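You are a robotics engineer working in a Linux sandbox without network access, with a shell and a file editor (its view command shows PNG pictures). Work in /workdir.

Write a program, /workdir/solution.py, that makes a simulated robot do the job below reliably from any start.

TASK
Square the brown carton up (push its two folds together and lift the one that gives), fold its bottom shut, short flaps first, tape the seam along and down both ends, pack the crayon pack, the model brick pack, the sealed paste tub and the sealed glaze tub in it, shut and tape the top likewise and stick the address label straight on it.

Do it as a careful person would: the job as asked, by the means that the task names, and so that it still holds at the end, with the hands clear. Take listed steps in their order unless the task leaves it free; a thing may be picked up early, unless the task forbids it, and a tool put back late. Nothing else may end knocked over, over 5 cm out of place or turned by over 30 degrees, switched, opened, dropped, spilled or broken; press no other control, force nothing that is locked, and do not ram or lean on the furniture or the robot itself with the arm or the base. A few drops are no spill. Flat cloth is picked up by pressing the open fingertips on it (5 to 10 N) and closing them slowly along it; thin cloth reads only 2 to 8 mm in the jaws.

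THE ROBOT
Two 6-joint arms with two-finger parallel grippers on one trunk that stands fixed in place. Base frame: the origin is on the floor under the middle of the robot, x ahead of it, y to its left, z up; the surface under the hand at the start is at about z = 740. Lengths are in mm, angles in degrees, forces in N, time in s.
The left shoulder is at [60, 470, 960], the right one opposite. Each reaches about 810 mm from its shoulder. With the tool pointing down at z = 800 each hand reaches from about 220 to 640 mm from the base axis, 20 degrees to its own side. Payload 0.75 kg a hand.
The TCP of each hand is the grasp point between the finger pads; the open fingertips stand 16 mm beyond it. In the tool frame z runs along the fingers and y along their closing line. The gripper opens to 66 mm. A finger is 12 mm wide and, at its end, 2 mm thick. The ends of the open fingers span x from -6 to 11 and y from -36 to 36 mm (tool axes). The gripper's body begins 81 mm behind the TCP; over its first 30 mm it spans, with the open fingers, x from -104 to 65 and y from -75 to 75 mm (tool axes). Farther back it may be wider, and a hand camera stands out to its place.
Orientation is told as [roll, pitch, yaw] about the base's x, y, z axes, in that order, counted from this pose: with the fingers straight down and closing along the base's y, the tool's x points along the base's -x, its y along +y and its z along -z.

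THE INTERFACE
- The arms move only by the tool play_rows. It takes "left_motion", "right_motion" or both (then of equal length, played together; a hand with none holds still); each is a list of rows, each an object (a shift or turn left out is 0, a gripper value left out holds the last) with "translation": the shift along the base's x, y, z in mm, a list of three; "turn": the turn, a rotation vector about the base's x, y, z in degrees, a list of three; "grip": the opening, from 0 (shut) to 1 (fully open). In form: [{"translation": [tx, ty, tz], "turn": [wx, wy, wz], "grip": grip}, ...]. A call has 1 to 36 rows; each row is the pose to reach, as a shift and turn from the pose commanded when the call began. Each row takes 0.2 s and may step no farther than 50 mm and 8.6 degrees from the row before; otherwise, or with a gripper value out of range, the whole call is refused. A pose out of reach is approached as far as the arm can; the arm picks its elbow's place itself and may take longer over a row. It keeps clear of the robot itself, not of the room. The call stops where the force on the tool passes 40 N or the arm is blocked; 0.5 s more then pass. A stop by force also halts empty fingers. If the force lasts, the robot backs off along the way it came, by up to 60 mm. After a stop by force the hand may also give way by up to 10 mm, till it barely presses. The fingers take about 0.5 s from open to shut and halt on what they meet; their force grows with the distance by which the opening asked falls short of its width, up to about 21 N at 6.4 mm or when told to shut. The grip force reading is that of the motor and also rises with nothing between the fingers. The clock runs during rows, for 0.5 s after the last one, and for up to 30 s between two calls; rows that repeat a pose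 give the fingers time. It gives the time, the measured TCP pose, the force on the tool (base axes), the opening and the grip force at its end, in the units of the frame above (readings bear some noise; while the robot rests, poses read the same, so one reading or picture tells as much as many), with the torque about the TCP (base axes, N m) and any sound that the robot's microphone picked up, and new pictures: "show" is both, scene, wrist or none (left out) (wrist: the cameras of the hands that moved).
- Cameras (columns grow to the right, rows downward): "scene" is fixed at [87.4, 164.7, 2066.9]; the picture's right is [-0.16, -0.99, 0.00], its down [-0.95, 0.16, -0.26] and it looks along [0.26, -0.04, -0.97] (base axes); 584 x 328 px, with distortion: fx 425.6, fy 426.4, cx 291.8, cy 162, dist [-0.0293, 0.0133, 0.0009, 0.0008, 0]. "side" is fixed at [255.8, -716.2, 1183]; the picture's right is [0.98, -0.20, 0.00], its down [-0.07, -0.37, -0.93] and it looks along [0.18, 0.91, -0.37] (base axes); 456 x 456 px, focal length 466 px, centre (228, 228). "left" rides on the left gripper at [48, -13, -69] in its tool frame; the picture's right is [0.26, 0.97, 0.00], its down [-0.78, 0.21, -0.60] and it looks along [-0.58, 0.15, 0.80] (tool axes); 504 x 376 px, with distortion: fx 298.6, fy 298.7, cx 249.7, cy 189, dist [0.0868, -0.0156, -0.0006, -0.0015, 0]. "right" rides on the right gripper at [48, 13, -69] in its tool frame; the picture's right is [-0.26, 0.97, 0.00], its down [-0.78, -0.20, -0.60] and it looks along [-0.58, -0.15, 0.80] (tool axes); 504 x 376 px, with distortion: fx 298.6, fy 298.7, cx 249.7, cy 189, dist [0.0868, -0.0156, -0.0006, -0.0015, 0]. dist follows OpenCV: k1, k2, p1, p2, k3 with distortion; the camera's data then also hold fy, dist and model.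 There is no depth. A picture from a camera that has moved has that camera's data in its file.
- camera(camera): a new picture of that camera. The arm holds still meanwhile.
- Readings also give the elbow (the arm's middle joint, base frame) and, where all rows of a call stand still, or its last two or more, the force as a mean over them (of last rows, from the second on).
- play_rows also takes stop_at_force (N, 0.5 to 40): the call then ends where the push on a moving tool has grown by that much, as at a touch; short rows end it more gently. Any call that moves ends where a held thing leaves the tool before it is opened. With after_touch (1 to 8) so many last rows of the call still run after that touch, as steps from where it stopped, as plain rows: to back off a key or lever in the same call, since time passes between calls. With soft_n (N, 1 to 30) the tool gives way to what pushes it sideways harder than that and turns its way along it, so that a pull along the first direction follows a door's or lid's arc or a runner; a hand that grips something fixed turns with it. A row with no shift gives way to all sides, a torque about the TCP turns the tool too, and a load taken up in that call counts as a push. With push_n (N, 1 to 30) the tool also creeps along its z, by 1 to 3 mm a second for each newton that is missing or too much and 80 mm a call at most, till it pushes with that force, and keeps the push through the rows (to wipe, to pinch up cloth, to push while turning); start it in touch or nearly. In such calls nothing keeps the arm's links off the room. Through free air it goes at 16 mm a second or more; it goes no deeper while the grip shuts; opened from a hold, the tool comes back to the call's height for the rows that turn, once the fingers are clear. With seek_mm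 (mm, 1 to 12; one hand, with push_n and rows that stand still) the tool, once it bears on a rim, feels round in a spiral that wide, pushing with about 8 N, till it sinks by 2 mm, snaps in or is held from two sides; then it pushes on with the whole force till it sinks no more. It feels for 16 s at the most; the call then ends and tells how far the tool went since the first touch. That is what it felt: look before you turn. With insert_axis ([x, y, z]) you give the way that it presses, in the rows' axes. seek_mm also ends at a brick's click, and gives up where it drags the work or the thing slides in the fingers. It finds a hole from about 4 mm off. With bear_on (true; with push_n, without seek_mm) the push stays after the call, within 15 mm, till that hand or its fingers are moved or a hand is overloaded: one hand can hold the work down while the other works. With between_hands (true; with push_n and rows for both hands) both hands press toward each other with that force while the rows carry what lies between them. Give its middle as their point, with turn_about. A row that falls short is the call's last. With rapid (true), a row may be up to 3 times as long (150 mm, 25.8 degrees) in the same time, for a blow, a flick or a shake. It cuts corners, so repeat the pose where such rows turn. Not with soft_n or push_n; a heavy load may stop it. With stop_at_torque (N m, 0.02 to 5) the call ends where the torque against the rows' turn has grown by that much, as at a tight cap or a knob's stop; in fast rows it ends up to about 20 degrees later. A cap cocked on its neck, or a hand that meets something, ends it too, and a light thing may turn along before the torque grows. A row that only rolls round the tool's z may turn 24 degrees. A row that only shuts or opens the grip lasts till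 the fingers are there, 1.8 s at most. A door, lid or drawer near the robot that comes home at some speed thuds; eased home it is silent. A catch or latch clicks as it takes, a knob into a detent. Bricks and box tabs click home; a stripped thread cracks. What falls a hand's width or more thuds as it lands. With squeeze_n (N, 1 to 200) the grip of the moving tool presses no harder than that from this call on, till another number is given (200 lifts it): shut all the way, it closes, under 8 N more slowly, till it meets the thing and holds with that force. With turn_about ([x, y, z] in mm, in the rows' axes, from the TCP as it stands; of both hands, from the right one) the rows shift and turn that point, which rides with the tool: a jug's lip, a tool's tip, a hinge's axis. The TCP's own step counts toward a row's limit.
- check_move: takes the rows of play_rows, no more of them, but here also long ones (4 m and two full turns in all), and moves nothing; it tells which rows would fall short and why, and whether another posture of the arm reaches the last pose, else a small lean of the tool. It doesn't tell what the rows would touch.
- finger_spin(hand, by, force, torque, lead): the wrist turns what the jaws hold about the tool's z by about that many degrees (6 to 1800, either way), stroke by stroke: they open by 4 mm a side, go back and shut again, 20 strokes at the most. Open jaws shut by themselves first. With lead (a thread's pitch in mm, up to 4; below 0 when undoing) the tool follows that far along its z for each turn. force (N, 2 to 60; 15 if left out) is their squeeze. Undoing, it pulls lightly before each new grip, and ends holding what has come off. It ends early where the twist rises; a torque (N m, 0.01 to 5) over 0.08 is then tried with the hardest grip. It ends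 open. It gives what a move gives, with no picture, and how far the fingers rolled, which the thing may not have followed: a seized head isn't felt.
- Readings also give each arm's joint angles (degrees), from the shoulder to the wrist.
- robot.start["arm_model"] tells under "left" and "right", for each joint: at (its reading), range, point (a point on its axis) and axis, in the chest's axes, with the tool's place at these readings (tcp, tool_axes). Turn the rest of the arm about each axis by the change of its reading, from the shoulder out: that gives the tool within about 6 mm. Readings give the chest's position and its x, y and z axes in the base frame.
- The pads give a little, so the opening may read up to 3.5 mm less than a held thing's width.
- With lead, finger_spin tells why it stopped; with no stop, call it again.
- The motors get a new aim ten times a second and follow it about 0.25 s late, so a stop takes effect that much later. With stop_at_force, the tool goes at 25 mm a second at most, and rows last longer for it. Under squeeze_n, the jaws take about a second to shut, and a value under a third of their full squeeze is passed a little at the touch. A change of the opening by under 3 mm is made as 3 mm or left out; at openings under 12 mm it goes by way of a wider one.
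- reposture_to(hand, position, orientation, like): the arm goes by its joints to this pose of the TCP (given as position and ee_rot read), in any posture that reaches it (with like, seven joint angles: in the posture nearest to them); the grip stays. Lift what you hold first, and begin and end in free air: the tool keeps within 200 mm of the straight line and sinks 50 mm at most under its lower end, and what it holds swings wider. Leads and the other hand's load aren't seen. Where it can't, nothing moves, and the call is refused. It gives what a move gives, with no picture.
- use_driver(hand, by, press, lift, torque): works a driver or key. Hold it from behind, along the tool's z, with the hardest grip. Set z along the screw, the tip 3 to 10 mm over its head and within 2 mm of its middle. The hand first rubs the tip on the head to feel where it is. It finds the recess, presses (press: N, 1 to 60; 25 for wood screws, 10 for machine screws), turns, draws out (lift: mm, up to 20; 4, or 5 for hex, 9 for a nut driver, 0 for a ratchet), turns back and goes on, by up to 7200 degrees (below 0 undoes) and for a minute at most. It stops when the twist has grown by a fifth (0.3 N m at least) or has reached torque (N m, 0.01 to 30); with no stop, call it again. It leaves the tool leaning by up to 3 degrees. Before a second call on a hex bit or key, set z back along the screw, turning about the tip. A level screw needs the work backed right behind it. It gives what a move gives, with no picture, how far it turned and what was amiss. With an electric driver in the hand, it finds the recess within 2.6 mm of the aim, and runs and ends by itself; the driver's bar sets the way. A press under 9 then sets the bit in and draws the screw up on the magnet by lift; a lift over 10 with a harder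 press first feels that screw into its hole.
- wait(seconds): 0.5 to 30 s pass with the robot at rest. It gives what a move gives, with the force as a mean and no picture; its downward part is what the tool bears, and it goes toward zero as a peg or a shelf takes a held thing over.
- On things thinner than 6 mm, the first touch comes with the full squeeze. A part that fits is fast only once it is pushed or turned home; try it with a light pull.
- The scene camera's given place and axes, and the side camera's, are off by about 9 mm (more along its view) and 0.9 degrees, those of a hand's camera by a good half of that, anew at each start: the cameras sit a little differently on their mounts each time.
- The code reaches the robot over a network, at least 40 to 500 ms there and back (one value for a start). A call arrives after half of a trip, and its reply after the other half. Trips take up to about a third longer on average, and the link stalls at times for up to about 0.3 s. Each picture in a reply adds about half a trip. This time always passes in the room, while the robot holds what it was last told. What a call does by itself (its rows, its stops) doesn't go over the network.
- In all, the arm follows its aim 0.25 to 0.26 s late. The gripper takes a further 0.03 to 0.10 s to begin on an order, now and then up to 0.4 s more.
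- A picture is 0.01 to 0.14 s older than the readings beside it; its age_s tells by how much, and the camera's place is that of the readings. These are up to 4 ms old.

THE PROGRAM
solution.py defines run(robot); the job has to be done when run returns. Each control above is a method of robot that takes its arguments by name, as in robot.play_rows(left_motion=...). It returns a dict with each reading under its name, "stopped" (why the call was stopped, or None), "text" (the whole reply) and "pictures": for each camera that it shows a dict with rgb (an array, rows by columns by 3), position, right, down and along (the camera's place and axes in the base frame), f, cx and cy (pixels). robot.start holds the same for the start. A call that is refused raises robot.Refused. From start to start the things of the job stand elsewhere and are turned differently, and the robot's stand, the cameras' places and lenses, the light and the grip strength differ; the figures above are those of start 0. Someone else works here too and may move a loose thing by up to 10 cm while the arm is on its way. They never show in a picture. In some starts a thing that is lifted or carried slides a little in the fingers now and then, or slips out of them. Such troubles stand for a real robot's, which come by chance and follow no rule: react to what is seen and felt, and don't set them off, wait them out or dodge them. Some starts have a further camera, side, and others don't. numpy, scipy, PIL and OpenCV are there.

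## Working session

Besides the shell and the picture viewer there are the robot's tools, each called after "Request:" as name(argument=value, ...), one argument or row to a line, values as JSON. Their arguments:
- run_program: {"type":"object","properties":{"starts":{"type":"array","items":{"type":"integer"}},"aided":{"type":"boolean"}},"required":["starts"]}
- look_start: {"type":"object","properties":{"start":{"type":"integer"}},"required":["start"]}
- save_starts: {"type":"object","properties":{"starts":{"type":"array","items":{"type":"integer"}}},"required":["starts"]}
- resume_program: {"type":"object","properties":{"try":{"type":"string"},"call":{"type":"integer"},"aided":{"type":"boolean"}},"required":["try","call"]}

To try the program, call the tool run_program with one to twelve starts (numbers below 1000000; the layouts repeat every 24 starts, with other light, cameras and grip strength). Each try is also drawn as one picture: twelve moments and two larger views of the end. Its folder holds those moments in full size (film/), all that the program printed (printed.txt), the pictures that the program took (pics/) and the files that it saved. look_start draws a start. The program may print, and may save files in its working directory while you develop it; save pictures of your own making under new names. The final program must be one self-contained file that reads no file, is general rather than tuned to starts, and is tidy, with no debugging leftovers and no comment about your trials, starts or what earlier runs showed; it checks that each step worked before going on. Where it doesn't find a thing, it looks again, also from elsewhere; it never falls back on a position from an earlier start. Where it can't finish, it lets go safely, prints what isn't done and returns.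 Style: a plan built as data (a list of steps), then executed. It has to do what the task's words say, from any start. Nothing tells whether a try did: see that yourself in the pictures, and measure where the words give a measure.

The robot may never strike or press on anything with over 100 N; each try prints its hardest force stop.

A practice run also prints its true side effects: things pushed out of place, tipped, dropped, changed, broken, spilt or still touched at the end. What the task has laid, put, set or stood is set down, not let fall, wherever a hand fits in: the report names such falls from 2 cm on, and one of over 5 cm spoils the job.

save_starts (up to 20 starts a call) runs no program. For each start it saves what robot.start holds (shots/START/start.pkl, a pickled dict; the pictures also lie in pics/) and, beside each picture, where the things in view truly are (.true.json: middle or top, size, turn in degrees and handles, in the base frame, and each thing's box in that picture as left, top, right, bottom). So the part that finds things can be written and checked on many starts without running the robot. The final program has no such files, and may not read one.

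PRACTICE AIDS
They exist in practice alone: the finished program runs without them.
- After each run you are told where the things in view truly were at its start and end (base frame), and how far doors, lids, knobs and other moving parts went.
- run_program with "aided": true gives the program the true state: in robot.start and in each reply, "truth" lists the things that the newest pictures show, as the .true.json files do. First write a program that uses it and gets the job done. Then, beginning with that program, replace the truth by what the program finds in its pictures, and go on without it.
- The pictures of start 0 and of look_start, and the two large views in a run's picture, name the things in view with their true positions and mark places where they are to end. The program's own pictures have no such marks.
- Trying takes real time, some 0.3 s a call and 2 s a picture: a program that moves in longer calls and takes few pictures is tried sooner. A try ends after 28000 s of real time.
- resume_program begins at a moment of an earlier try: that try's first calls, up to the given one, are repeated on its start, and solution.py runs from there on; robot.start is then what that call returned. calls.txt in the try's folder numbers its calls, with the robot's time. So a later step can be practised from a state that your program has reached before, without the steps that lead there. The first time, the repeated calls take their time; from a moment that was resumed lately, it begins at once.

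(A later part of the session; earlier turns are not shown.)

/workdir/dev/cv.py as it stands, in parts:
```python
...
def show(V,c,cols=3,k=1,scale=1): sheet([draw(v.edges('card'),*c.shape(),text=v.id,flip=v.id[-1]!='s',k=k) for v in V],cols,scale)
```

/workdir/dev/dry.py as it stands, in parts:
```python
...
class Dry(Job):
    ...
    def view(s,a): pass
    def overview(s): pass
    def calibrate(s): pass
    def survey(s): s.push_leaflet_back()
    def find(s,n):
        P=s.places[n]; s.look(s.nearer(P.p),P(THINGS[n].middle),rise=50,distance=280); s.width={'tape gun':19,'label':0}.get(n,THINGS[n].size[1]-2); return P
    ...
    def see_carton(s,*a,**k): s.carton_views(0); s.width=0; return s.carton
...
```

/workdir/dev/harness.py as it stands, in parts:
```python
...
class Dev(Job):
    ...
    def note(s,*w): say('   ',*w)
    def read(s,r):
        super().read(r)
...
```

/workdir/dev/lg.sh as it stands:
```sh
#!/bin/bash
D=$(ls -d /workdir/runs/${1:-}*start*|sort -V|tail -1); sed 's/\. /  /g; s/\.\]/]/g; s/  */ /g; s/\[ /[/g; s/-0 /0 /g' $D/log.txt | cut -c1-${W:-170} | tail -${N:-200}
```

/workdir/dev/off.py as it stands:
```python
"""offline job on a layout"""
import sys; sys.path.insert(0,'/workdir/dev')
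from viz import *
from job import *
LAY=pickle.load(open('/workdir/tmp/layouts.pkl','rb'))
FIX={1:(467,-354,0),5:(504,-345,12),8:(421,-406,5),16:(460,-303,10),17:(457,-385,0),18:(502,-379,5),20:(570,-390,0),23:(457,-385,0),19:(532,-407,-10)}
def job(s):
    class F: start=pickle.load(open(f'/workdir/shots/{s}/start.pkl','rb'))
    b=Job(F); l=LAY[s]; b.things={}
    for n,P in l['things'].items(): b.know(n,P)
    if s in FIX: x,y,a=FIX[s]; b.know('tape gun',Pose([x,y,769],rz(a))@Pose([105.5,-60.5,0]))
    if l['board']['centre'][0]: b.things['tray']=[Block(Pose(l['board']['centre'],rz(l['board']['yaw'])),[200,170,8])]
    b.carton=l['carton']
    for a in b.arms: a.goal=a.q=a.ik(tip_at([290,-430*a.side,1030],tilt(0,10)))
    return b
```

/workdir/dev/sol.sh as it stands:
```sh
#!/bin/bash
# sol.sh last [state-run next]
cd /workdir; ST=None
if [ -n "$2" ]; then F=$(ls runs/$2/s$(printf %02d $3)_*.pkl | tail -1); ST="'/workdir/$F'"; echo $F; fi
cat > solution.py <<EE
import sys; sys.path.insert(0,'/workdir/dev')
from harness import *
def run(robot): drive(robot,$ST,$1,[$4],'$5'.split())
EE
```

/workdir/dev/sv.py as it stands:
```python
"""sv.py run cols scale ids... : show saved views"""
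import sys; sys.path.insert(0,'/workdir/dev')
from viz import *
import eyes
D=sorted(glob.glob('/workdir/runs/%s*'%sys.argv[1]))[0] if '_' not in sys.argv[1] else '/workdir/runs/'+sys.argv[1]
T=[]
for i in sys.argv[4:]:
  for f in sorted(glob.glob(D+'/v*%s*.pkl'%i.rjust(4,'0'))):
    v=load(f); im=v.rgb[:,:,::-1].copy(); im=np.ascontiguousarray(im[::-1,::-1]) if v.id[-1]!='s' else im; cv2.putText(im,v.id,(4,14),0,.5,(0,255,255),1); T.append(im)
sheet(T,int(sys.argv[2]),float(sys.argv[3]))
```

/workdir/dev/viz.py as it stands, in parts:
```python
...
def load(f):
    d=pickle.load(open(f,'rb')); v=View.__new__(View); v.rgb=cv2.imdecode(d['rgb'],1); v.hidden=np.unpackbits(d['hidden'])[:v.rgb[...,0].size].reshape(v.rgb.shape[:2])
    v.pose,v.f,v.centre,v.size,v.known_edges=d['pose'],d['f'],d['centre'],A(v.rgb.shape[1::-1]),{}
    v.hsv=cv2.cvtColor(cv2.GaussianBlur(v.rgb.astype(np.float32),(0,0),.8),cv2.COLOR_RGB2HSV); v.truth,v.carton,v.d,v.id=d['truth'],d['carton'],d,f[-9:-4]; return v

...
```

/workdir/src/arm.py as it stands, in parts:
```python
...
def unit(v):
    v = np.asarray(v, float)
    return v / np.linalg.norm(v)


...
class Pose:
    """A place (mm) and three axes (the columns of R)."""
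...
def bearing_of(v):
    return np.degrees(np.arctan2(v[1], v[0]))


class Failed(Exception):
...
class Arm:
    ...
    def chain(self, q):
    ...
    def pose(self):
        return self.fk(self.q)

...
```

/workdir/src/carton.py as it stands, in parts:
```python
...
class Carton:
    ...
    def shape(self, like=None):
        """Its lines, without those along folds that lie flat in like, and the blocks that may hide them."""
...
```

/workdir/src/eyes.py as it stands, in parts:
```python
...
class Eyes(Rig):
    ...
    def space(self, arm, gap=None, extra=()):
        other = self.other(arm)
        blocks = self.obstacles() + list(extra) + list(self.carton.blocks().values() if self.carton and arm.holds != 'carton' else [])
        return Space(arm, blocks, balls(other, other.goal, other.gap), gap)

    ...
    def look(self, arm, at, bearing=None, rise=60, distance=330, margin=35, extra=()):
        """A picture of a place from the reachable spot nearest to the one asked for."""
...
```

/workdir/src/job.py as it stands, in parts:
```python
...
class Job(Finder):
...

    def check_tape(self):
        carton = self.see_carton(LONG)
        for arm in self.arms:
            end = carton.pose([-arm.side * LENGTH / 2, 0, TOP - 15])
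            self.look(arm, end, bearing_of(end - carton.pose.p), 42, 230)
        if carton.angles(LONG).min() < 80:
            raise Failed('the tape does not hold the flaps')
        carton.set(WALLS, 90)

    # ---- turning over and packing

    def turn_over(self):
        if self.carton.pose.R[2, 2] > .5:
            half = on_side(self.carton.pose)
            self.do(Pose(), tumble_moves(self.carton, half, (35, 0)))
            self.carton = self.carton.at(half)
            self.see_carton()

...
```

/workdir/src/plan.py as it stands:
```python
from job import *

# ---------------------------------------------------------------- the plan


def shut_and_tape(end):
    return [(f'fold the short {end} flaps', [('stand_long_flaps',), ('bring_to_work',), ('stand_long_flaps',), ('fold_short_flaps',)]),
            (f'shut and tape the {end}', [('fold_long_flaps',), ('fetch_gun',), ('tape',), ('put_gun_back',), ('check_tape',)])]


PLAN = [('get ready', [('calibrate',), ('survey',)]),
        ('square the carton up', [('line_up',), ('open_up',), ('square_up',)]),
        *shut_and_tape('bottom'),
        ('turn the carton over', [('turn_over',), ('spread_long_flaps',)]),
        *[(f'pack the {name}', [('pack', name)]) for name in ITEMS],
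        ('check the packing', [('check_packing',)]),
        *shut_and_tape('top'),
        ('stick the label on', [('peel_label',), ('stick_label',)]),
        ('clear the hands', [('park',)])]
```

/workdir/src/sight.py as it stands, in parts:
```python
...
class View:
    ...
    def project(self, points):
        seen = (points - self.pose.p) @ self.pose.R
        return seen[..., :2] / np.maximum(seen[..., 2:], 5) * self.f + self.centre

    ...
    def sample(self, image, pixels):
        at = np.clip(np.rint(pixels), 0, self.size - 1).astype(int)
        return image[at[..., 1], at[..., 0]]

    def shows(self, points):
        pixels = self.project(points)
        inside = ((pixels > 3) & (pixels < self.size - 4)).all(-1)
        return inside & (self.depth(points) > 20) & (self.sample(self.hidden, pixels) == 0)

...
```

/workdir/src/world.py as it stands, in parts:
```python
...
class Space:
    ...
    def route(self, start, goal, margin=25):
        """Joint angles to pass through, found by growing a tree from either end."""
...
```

Request:
resume_program(
  try="075_start22",
  call=397,
  aided=true,
)

```text
start 22: the program ran to its end; ended at 899 s after 103 calls; force stops 0; side effects: tape gun is still touched; picture: runs/078_start22/film.png
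truly, at the start (base frame, mm): crayon pack middle [305.0, 290.0, 758.0], turned -90.0 degrees; brown carton inside top [350.0, -10.0, 818.0], turned -90.0 degrees; model brick pack middle [395.0, 200.0, 765.0], turned -90.0 degrees; sealed paste tub middle [395.0, 310.0, 768.0], turned -90.0 degrees; sealed glaze tub middle [305.0, 182.0, 767.0], turned -90.0 degrees; address label middle [529.0, 245.0, 815.0], turned -90.0 degrees; label feeder middle [555.0, 245.0, 777.0], turned -90.0 degrees; brown carton left bottom flap middle [310.0, 25.0, 748.0], turned to 0.0 degrees (shut 90.0, open 0.0); brown carton front bottom flap middle [306.0, -10.0, 742.0], turned to 0.0 degrees (shut 90.0, open 0.0); brown carton left wall middle [395.0, 25.0, 748.0], turned to 2.0 degrees (shut 90.0, open 0.0); order parts board middle [350.0, 250.0, 744.0], turned -90.0 degrees; brown carton back wall middle [395.0, -160.0, 751.0], turned to 178.0 degrees (shut 90.0, open 0.0); brown carton back bottom flap middle [306.0, -160.0, 751.0], turned to 0.0 degrees (shut 90.0, open 0.0); brown carton left top flap middle [480.0, 25.0, 748.0], turned to 0.0 degrees (shut 90.0, open 0.0); brown carton front top flap middle [484.0, -10.0, 742.0], turned to 0.0 degrees (shut 90.0, open 0.0); brown carton right bottom flap middle [310.0, -195.0, 744.0], turned to -0.0 degrees (shut 90.0, open 0.0)
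truly, at the end (base frame, mm): brown carton middle [346.0, -152.0, 866.0], turned -65.0 degrees; crayon pack middle [305.0, 290.0, 758.0], turned -90.0 degrees; brown carton inside top [416.0, -119.0, 911.0], turned -65.0 degrees; model brick pack middle [395.0, 200.0, 765.0], turned -90.0 degrees; sealed paste tub middle [395.0, 310.0, 768.0], turned -90.0 degrees; sealed glaze tub middle [305.0, 182.0, 767.0], turned -90.0 degrees; address label middle [529.0, 245.0, 815.0], turned -90.0 degrees; red tape gun middle [444.0, -165.0, 1131.0], turned -160.0 degrees; brown carton back bottom flap middle [453.0, -107.0, 917.0], turned to 90.4 degrees (shut 90.0, open 0.0); brown carton front bottom flap middle [381.0, -135.0, 917.0], turned to 90.2 degrees (shut 90.0, open 0.0); brown carton right bottom flap middle [449.0, -187.0, 911.0], turned to 94.0 degrees (shut 90.0, open 0.0); brown carton left bottom flap middle [385.0, -55.0, 911.0], turned to 92.8 degrees (shut 90.0, open 0.0); brown carton back wall middle [487.0, -90.0, 866.0], turned to 91.8 degrees (shut 90.0, open 0.0); brown carton right wall middle [464.0, -222.0, 866.0], turned to 88.2 degrees (shut 90.0, open 0.0); brown carton left wall middle [369.0, -20.0, 866.0], turned to 88.2 degrees (shut 90.0, open 0.0); order parts board middle [350.0, 250.0, 744.0], turned -90.0 degrees
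truly, parts that move: brown carton left bottom flap turns from 90 (shut) to 0 (open) degrees: 0 at the start, 0 to 92.9 on the way, 92.8 at the end; brown carton front bottom flap turns from 90 (shut) to 0 (open) degrees: 0 at the start, 0 to 90.4 on the way, 90.2 at the end; brown carton left wall turns from 90 (shut) to 0 (open) degrees: 2 at the start, 2 to 88.2 on the way, 88.2 at the end; brown carton back wall turns from 90 (shut) to 0 (open) degrees: 178 at the start, 91.7 to 178 on the way, 91.8 at the end; brown carton back bottom flap turns from 90 (shut) to 0 (open) degrees: 0 at the start, 0 to 90.5 on the way, 90.4 at the end; brown carton left top flap turns from 90 (shut) to 0 (open) degrees: 0 at the start, 0 to 0 on the way, 0 at the end; brown carton front top flap turns from 90 (shut) to 0 (open) degrees: 0 at the start, -1.2 to 0 on the way, -0.9 at the end; brown carton right bottom flap turns from 90 (shut) to 0 (open) degrees: -0 at the start, -0 to 94.1 on the way, 94 at the end
```

```bash
cd /workdir; dev/lg.sh | sed 's/ c \[.*//'
```

```text
11 tape @397
 camera [-0.6 1.8 -1 ] [-0.1 -0.1 -0.2]
 grip 402 pitch 6.5 [0.3 -0.7 -2.3] share 0.62/48 err [0.6 2.5 -1.5] [-1.3 2.7 -2 ]
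 405 want [-160 0 18] -55 read [-161 0 17] -55 true [-163 -2 16] -54 st0 g21.9
 camera [-0.6 1.7 -1 ] [-0.1 -0.1 -0.2]
 grip 406 pitch 6.2 [2.3 -1.7 -2.6] share 0.59/51 err [-1.5 3.4 -1.3] [-3.1 2.9 -2.1]
 411 want [-139 0 -46] -55 read [-141 0 -49] -55 true [-140 0 -49] -54 st0 g21.9
 413 want [-125 0 -46] -55 read [-128 -2 -41] -55 true [-128 -3 -42] -54 st0 g21.9
 415 want [-125 0 -46] -55 read [-127 -1 -40] -55 true [-125 -4 -39] -55 st-1 g21.9
 417 want [-125 0 -46] -55 read [-126 -1 -40] -55 true [-126 -5 -41] -54 st-1 g21.9
 419 want [-125 0 -46] -55 read [-126 -1 -39] -55 true [-126 -5 -41] -54 st-1 g21.9 rip
 421 want [-125 0 -37] -57 read [-125 0 -38] -56 true [-126 -1 -41] -54 st0 g21.9
 423 want [-125 0 -27] -60 read [-125 0 -30] -58 true [-126 -1 -34] -56 st0 g21.9 rip
 425 want [-125 0 -16] -63 read [-126 0 -19] -61 true [-126 -2 -24] -59 st0 g21.9
 427 want [-125 0 -6] -66 read [-126 0 -7] -64 true [-126 -2 -10] -62 st-1 g21.9 rip
 429 want [-125 0 2] -68 read [-126 0 -3] -65 true [-126 -1 -7] -63 st0 g21.9
 431 want [-124 0 6] -62 read [-113 1 14] -63 true [-112 0 10] -61 st1 g21.9 rip
 433 want [-119 0 10] -45 read [-103 2 20] -48 true [-104 -1 15] -46 st0 g21.9
 435 want [-113 0 12] -25 read [-104 3 13] -26 true [-106 0 11] -24 st0 g21.9
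 437 want [-100 0 12] -15 read [-102 1 11] -14 true [-102 1 12] -14 st0 g21.9
 439 want [-80 0 12] -10 read [-82 4 12] -9 true [-82 3 11] -9 st1 g21.9 rip
 441 want [-50 0 12] -3 read [-52 5 12] -3 true [-53 5 11] -2 st1 g21.9 rip, rip
 443 want [-20 0 12] 0 read [-19 4 12] 0 true [-20 4 12] 0 st1 g21.9 rip
 445 want [-20 0 12] 0 read [-16 4 12] 0 true [-21 5 11] 0 st1 g21.9
 451 want [-20 0 12] 0 read [-16 4 12] 0 true [-19 4 12] -1 st1 g21.9
 453 want [-20 0 12] 0 read [-16 4 12] 0 true [-21 5 11] 0 st1 g21.9
 455 want [-20 0 12] 0 read [-16 4 12] 0 true [-21 3 11] 0 st1 g21.9
 457 want [20 0 12] 8 read [20 3 12] 7 true [15 2 12] 7 st1 g21.9 rip, rip
 459 want [60 0 12] 15 read [63 3 12] 13 true [59 4 12] 13 st2 g21.9 rip, rip, rip
 461 want [90 0 12] 28 read [96 0 12] 25 true [90 2 12] 25 st2 g21.9 rip
 463 want [108 0 12] 34 read [124 6 7] 28 true [118 6 7] 29 st2 g21.9 rip
 465 want [125 0 9] 38 read [135 2 5] 34 true [129 3 4] 34 st2 g21.9
 467 want [133 0 -1] 48 read [133 1 -0] 46 true [126 -1 0] 46 st1 g21.9
 472 want [131 0 -8] 78 read [133 -1 -7] 78 true [125 0 -5] 79 st1 g21.9
 474 want [125 0 -8] 78 read [131 2 -15] 79 true [124 4 -15] 79 st2 g21.9
 476 want [125 0 -8] 78 read [129 0 -13] 79 true [124 4 -15] 79 st2 g21.9
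 478 want [125 0 -20] 78 read [128 0 -25] 80 true [125 2 -28] 79 st3 g21.9 rip
 480 want [125 0 -34] 77 read [126 2 -37] 80 true [125 0 -40] 79 st3 g21.9 rip
 482 want [125 0 -46] 76 read [126 1 -48] 79 true [124 -4 -51] 78 st3 g21.9
 484 want [127 0 -46] 60 read [126 1 -51] 62 true [126 1 -54] 61 st4 g22.1
 486 want [127 0 -46] 50 read [125 0 -51] 52 true [127 2 -55] 51 st3 g22.1
 488 want [127 0 -46] 44 read [124 0 -53] 46 true [126 2 -55] 45 st3 g22.1
 490 want [127 0 -46] 38 read [125 0 -53] 40 true [128 2 -55] 39 st3 g22.1 snap
 492 want [150 0 -41] 30 read [145 -1 -53] 31 true [148 0 -54] 30 st3 g22.1
 494 want [150 0 -41] 30 read [146 -1 -52] 31 true [149 1 -55] 30 st4 g22.1
 498 want [150 0 30] 30 read [147 -1 18] 31 true [150 1 15] 30 st4 g22.1
 500 want [0 0 80] 0 read [-5 -3 70] 1 true [-2 1 70] 0 st3 g22.1
```

```bash
cd /workdir; python3 - <<'E'
s=open('src/find.py').read()
s+='''
    def tape_cover(self, view, stations):
        """For each station, a frame on the carton's skin with y across the seam: whether tape lies there, or None where it doesn't show."""
        across = np.r_[-8, 0, 8, -62, -52, 52, 62]
        redness = cv2.GaussianBlur(np.log((view.rgb[..., 0] + 6.) / (view.rgb[..., 2] + 6.)), (0, 0), 1)
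        for station in stations:
            points = station(across[:, None] * Y)
            shown, values = view.shows(points), view.sample(redness, view.project(points))
            plain = shown[:3].all() and shown[3:].any() and unit(view.pose.p - station.p) @ station.R[:, 2] > .25
            yield values[:3].min() - np.median(values[3:][shown[3:]]) if plain else None
'''
open('src/find.py','w').write(s)
s=open('src/job.py').read()
a=s.index("    def check_tape"); b=s.index("    # ---- turning over")
s=s[:a]+'''    def check_tape(self):
        frame = self.see_carton().pose
        stations = [frame @ Pose([along, 0, TOP]) for along in range(-104, 105, 16)]
        stations += [frame @ Pose([end * LENGTH / 2, 0, TOP - down], ry(end * 90)) for end in (-1, 1) for down in (12, 22, 32)]
        covers = []
        for aside in (0, 25, -25):
            for arm in self.arms:
                end = frame([-arm.side * LENGTH / 2, 0, TOP - 10])
                covers.append(list(self.tape_cover(self.look(arm, end, bearing_of(end - frame.p) + aside, 45, 260), stations)))
            best = [max((c for c in column if c is not None), default=None) for column in zip(*covers)]
            self.note('tape', [None if b is None else round(b, 2) for b in best])
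            if None not in best:
                break
        if any(cover is not None and cover < .25 for cover in best):
            raise Failed('the tape does not cover the seam and both ends')

'''+s[b:]
open('src/job.py','w').write(s)
s=open('dev/dry.py').read()
s=s.replace("    def calibrate(s): pass","    def calibrate(s): pass\n    def note(s,*a): pass\n    def tape_cover(s,v,st): return [1]*len(st)")
open('dev/dry.py','w').write(s)
E
dev/sol.sh 99 078_start22 12
```

```text
runs/078_start22/s12_500.pkl
```

Request:
resume_program(
  try="078_start22",
  call=500,
  aided=true,
)

```text
start 22: the program ran to its end; ended at 1159 s after 129 calls; force stops 0; side effects: none; picture: runs/079_start22/film.png
truly, at the start (base frame, mm): crayon pack middle [305.0, 290.0, 758.0], turned -90.0 degrees; brown carton inside top [350.0, -10.0, 818.0], turned -90.0 degrees; model brick pack middle [395.0, 200.0, 765.0], turned -90.0 degrees; sealed paste tub middle [395.0, 310.0, 768.0], turned -90.0 degrees; sealed glaze tub middle [305.0, 182.0, 767.0], turned -90.0 degrees; address label middle [529.0, 245.0, 815.0], turned -90.0 degrees; label feeder middle [555.0, 245.0, 777.0], turned -90.0 degrees; brown carton left bottom flap middle [310.0, 25.0, 748.0], turned to 0.0 degrees (shut 90.0, open 0.0); brown carton front bottom flap middle [306.0, -10.0, 742.0], turned to 0.0 degrees (shut 90.0, open 0.0); brown carton left wall middle [395.0, 25.0, 748.0], turned to 2.0 degrees (shut 90.0, open 0.0); order parts board middle [350.0, 250.0, 744.0], turned -90.0 degrees; brown carton back wall middle [395.0, -160.0, 751.0], turned to 178.0 degrees (shut 90.0, open 0.0); brown carton back bottom flap middle [306.0, -160.0, 751.0], turned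 to 0.0 degrees (shut 90.0, open 0.0); brown carton left top flap middle [480.0, 25.0, 748.0], turned to 0.0 degrees (shut 90.0, open 0.0); brown carton front top flap middle [484.0, -10.0, 742.0], turned to 0.0 degrees (shut 90.0, open 0.0); brown carton right bottom flap middle [310.0, -195.0, 744.0], turned to -0.0 degrees (shut 90.0, open 0.0)
truly, at the end (base frame, mm): brown carton middle [426.0, 17.0, 792.0], turned -84.0 degrees; crayon pack middle [305.0, 290.0, 758.0], turned -90.0 degrees; brown carton inside top [350.0, 9.0, 748.0], turned -84.0 degrees; model brick pack middle [395.0, 200.0, 765.0], turned -90.0 degrees; sealed paste tub middle [395.0, 310.0, 768.0], turned -90.0 degrees; sealed glaze tub middle [305.0, 182.0, 767.0], turned -90.0 degrees; address label middle [529.0, 245.0, 815.0], turned -90.0 degrees; brown carton right top flap middle [362.0, -103.0, 877.0], turned to 1.4 degrees (shut 90.0, open 0.0); brown carton left top flap middle [338.0, 117.0, 877.0], turned to 1.0 degrees (shut 90.0, open 0.0); brown carton back top flap middle [240.0, -7.0, 860.0], turned to -64.2 degrees (shut 90.0, open 0.0); order parts board middle [350.0, 250.0, 744.0], turned -90.0 degrees; brown carton left wall middle [338.0, 118.0, 792.0], turned to 88.3 degrees (shut 90.0, open 0.0); brown carton right wall middle [362.0, -104.0, 792.0], turned to 88.3 degrees (shut 90.0, open 0.0); brown carton back wall middle [274.0, -3.0, 792.0], turned to 91.7 degrees (shut 90.0, open 0.0); brown carton front top flap middle [461.0, 21.0, 858.0], turned to -67.4 degrees (shut 90.0, open 0.0); brown carton left bottom flap middle [343.0, 80.0, 745.0], turned to 89.8 degrees (shut 90.0, open 0.0)
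truly, parts that move: brown carton left bottom flap turns from 90 (shut) to 0 (open) degrees: 0 at the start, 0 to 92.9 on the way, 89.8 at the end; brown carton front bottom flap turns from 90 (shut) to 0 (open) degrees: 0 at the start, 0 to 90.4 on the way, 90 at the end; brown carton left wall turns from 90 (shut) to 0 (open) degrees: 2 at the start, 2 to 88.3 on the way, 88.3 at the end; brown carton back wall turns from 90 (shut) to 0 (open) degrees: 178 at the start, 91.7 to 178 on the way, 91.7 at the end; brown carton back bottom flap turns from 90 (shut) to 0 (open) degrees: 0 at the start, 0 to 90.5 on the way, 90.1 at the end; brown carton left top flap turns from 90 (shut) to 0 (open) degrees: 0 at the start, 0 to 1.1 on the way, 1 at the end; brown carton front top flap turns from 90 (shut) to 0 (open) degrees: 0 at the start, -116.1 to 0 on the way, -67.4 at the end; brown carton right bottom flap turns from 90 (shut) to 0 (open) degrees: -0 at the start, -0 to 94.1 on the way, 90.8 at the end
```

```bash
cd /workdir; W=260 dev/lg.sh | sed 's/np.float64//g'
```

```text
12 put_gun_back @500
13 check_tape @507
 carton 0511l [420 -132 867] 114 open 92 [90 90 90 90] share 0.45/419 err [-1.2 0.1 0.1 0.2 0.1 -0.1] 0 [93 94 90 90]
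 tape [(0.78), (0.56), (0.58), (0.56), (0.57), (0.58), (0.55), (0.56), (0.59), (0.61), (0.67), (0.66), (0.7), (0.74), np
14 turn_over @522
 carton 0550l [415 -113 818] 106 open 92 [90 90 90 90] share 0.84/545 err [-0.7 0.5 0.2 -0.2 0.1 0.1] 0 [92 93 90 90]
 carton 0585l [358 -6 792] 95 open 88 [1 2 1 -1] share 0.77/657 err [-0.3 -0.3 0.2 -0.1 0 0 ] 0 [1 2 1 -0]
15 spread_long_flaps @592
 carton 0617l [356 -3 792] 95 open 88 [1 2 -64 -68] share 0.73/786 err [-0.9 -0.4 0.1 -0.1 0 0 ] 0 [1 1 -64 -67]
16 pack crayon pack @622
 STOP 626 stopped in row 9 (left hand): the arm was blocked (upper arm on something outside); the commanded pose is now the measured one
FAILED @628 Stopped('stopped in row 9 (left hand): the arm was blocked (upper arm on something outside); the commanded pose is now the measured one') pack:382 find:67 find:34 look:108 go:89 swing:309 play:277
```

```bash
cd /workdir; grep tape runs/079_start22/log.txt | sed 's/np.float64//g' | cut -c130-; python3 - <<'E'
import sys; sys.path.insert(0,'dev')
from harness import *
b=pickle.load(open('runs/079_start22/s16_622.pkl','rb')); print(b.L.goal, b.places['crayon pack'].p)
b.go=lambda arm,q,*a: print('go',q,[k for k in b.space(arm,66).route(arm.goal,q)],arm.chain(q)[1:3]); b.view=lambda a:None
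m=b.places['crayon pack'](THINGS['crayon pack'].middle); b.look(b.L,m,bearing_of(b.L.shoulder-m),78,320)
E
rm -f log.txt; python3 dev/sv.py 079 3 .9 0519 0522 0629;  python3 - <<'E'
import cv2,glob
a=cv2.imread('/workdir/m.png'); f=cv2.imread(sorted(glob.glob('/workdir/runs/079_start22/film/*'))[-1]); print(a.shape,f.shape)
import numpy as np
f=cv2.resize(f,(a.shape[1],f.shape[0]*a.shape[1]//f.shape[1])) if f.shape[1]>a.shape[1] else np.pad(f,((0,0),(0,a.shape[1]-f.shape[1]),(0,0)))
cv2.imwrite('/workdir/m.png',np.vstack([a,f]))
E
```

```text
(0.96), (0.99), (1.03), (1.02), (1.02)]
[ 56.5  -7.   90.7  -2.3  88.8 -16.1] [317.  279.5 758. ]
go [ 35.2  -4.6 106.7  -2.9  96.6 -16. ] [array([ 35.2,  -4.6, 106.7,  -2.9,  96.6, -16. ])] (array([  89.1,  449.5, 1263.9]), array([ 328.8,  280.2, 1201.3]))
(338, 1577, 3) (400, 640, 3)
```

View /workdir/m.png

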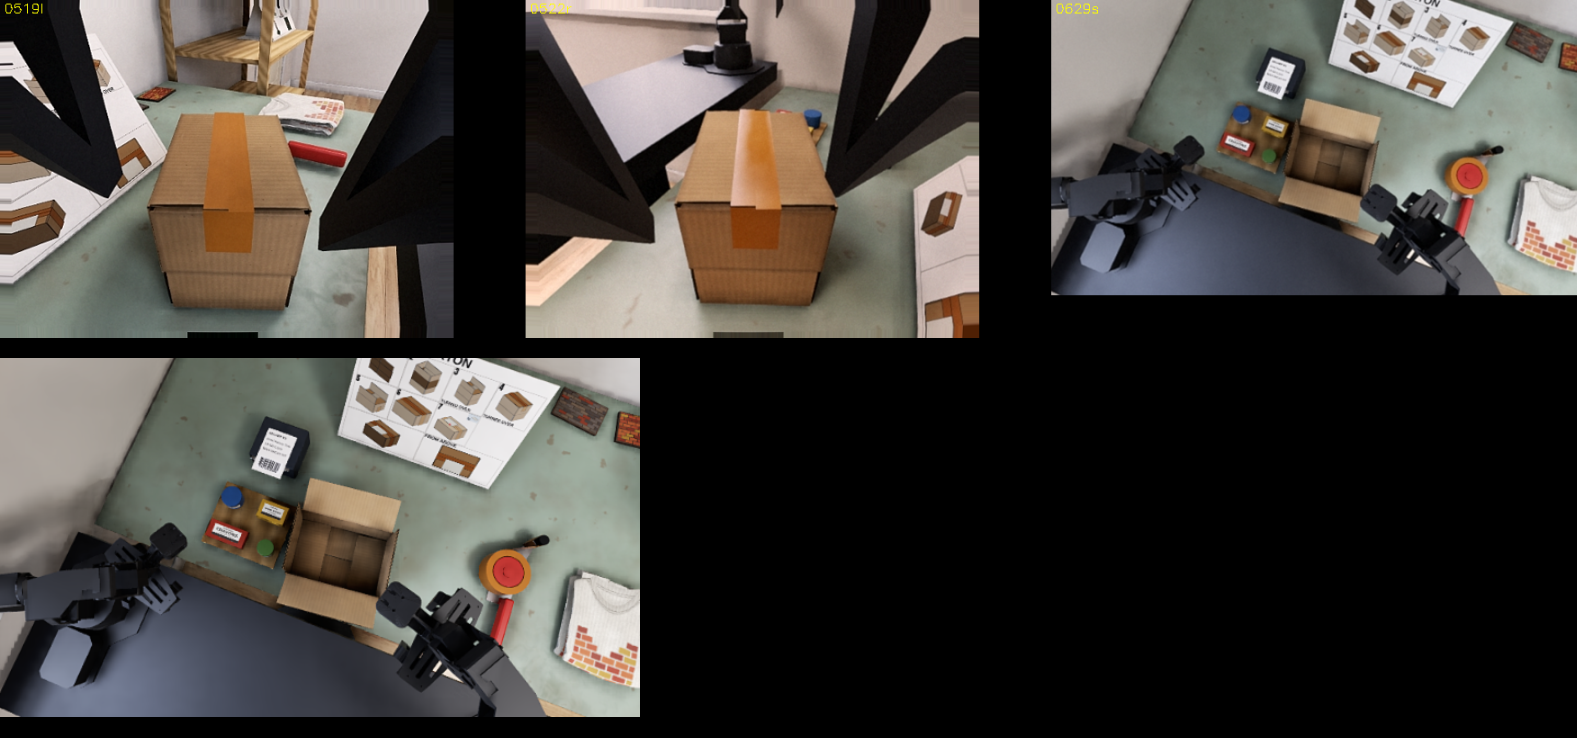

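```bash
cd /workdir; wc -l src/*.py dev/*.py
```

```text
   321 src/arm.py
   112 src/carton.py
   235 src/eyes.py
   146 src/find.py
   434 src/job.py
   257 src/moves.py
    19 src/plan.py
   243 src/sight.py
    87 src/things.py
    98 src/world.py
    15 dev/an_err.py
    36 dev/an_err2.py
    15 dev/an_fr2.py
    17 dev/an_fric.py
    23 dev/an_pack.py
    52 dev/an_tape.py
    22 dev/an_tape2.py
   290 dev/arm.py
    27 dev/carton.py
     7 dev/crop.py
    12 dev/cv.py
   436 dev/dbg.py
    51 dev/dry.py
    30 dev/exp_cal.py
    61 dev/fit_finger.py
    66 dev/fit_flat.py
    99 dev/harness.py
    29 dev/lay.py
   178 dev/lib0.py
    17 dev/mkcal.py
    13 dev/mont.py
    15 dev/off.py
    26 dev/rect.py
    10 dev/sv.py
    17 dev/top.py
    24 dev/vis0.py
    50 dev/viz.py
    23 dev/why.py
   103 dev/world.py
  3716 total
```

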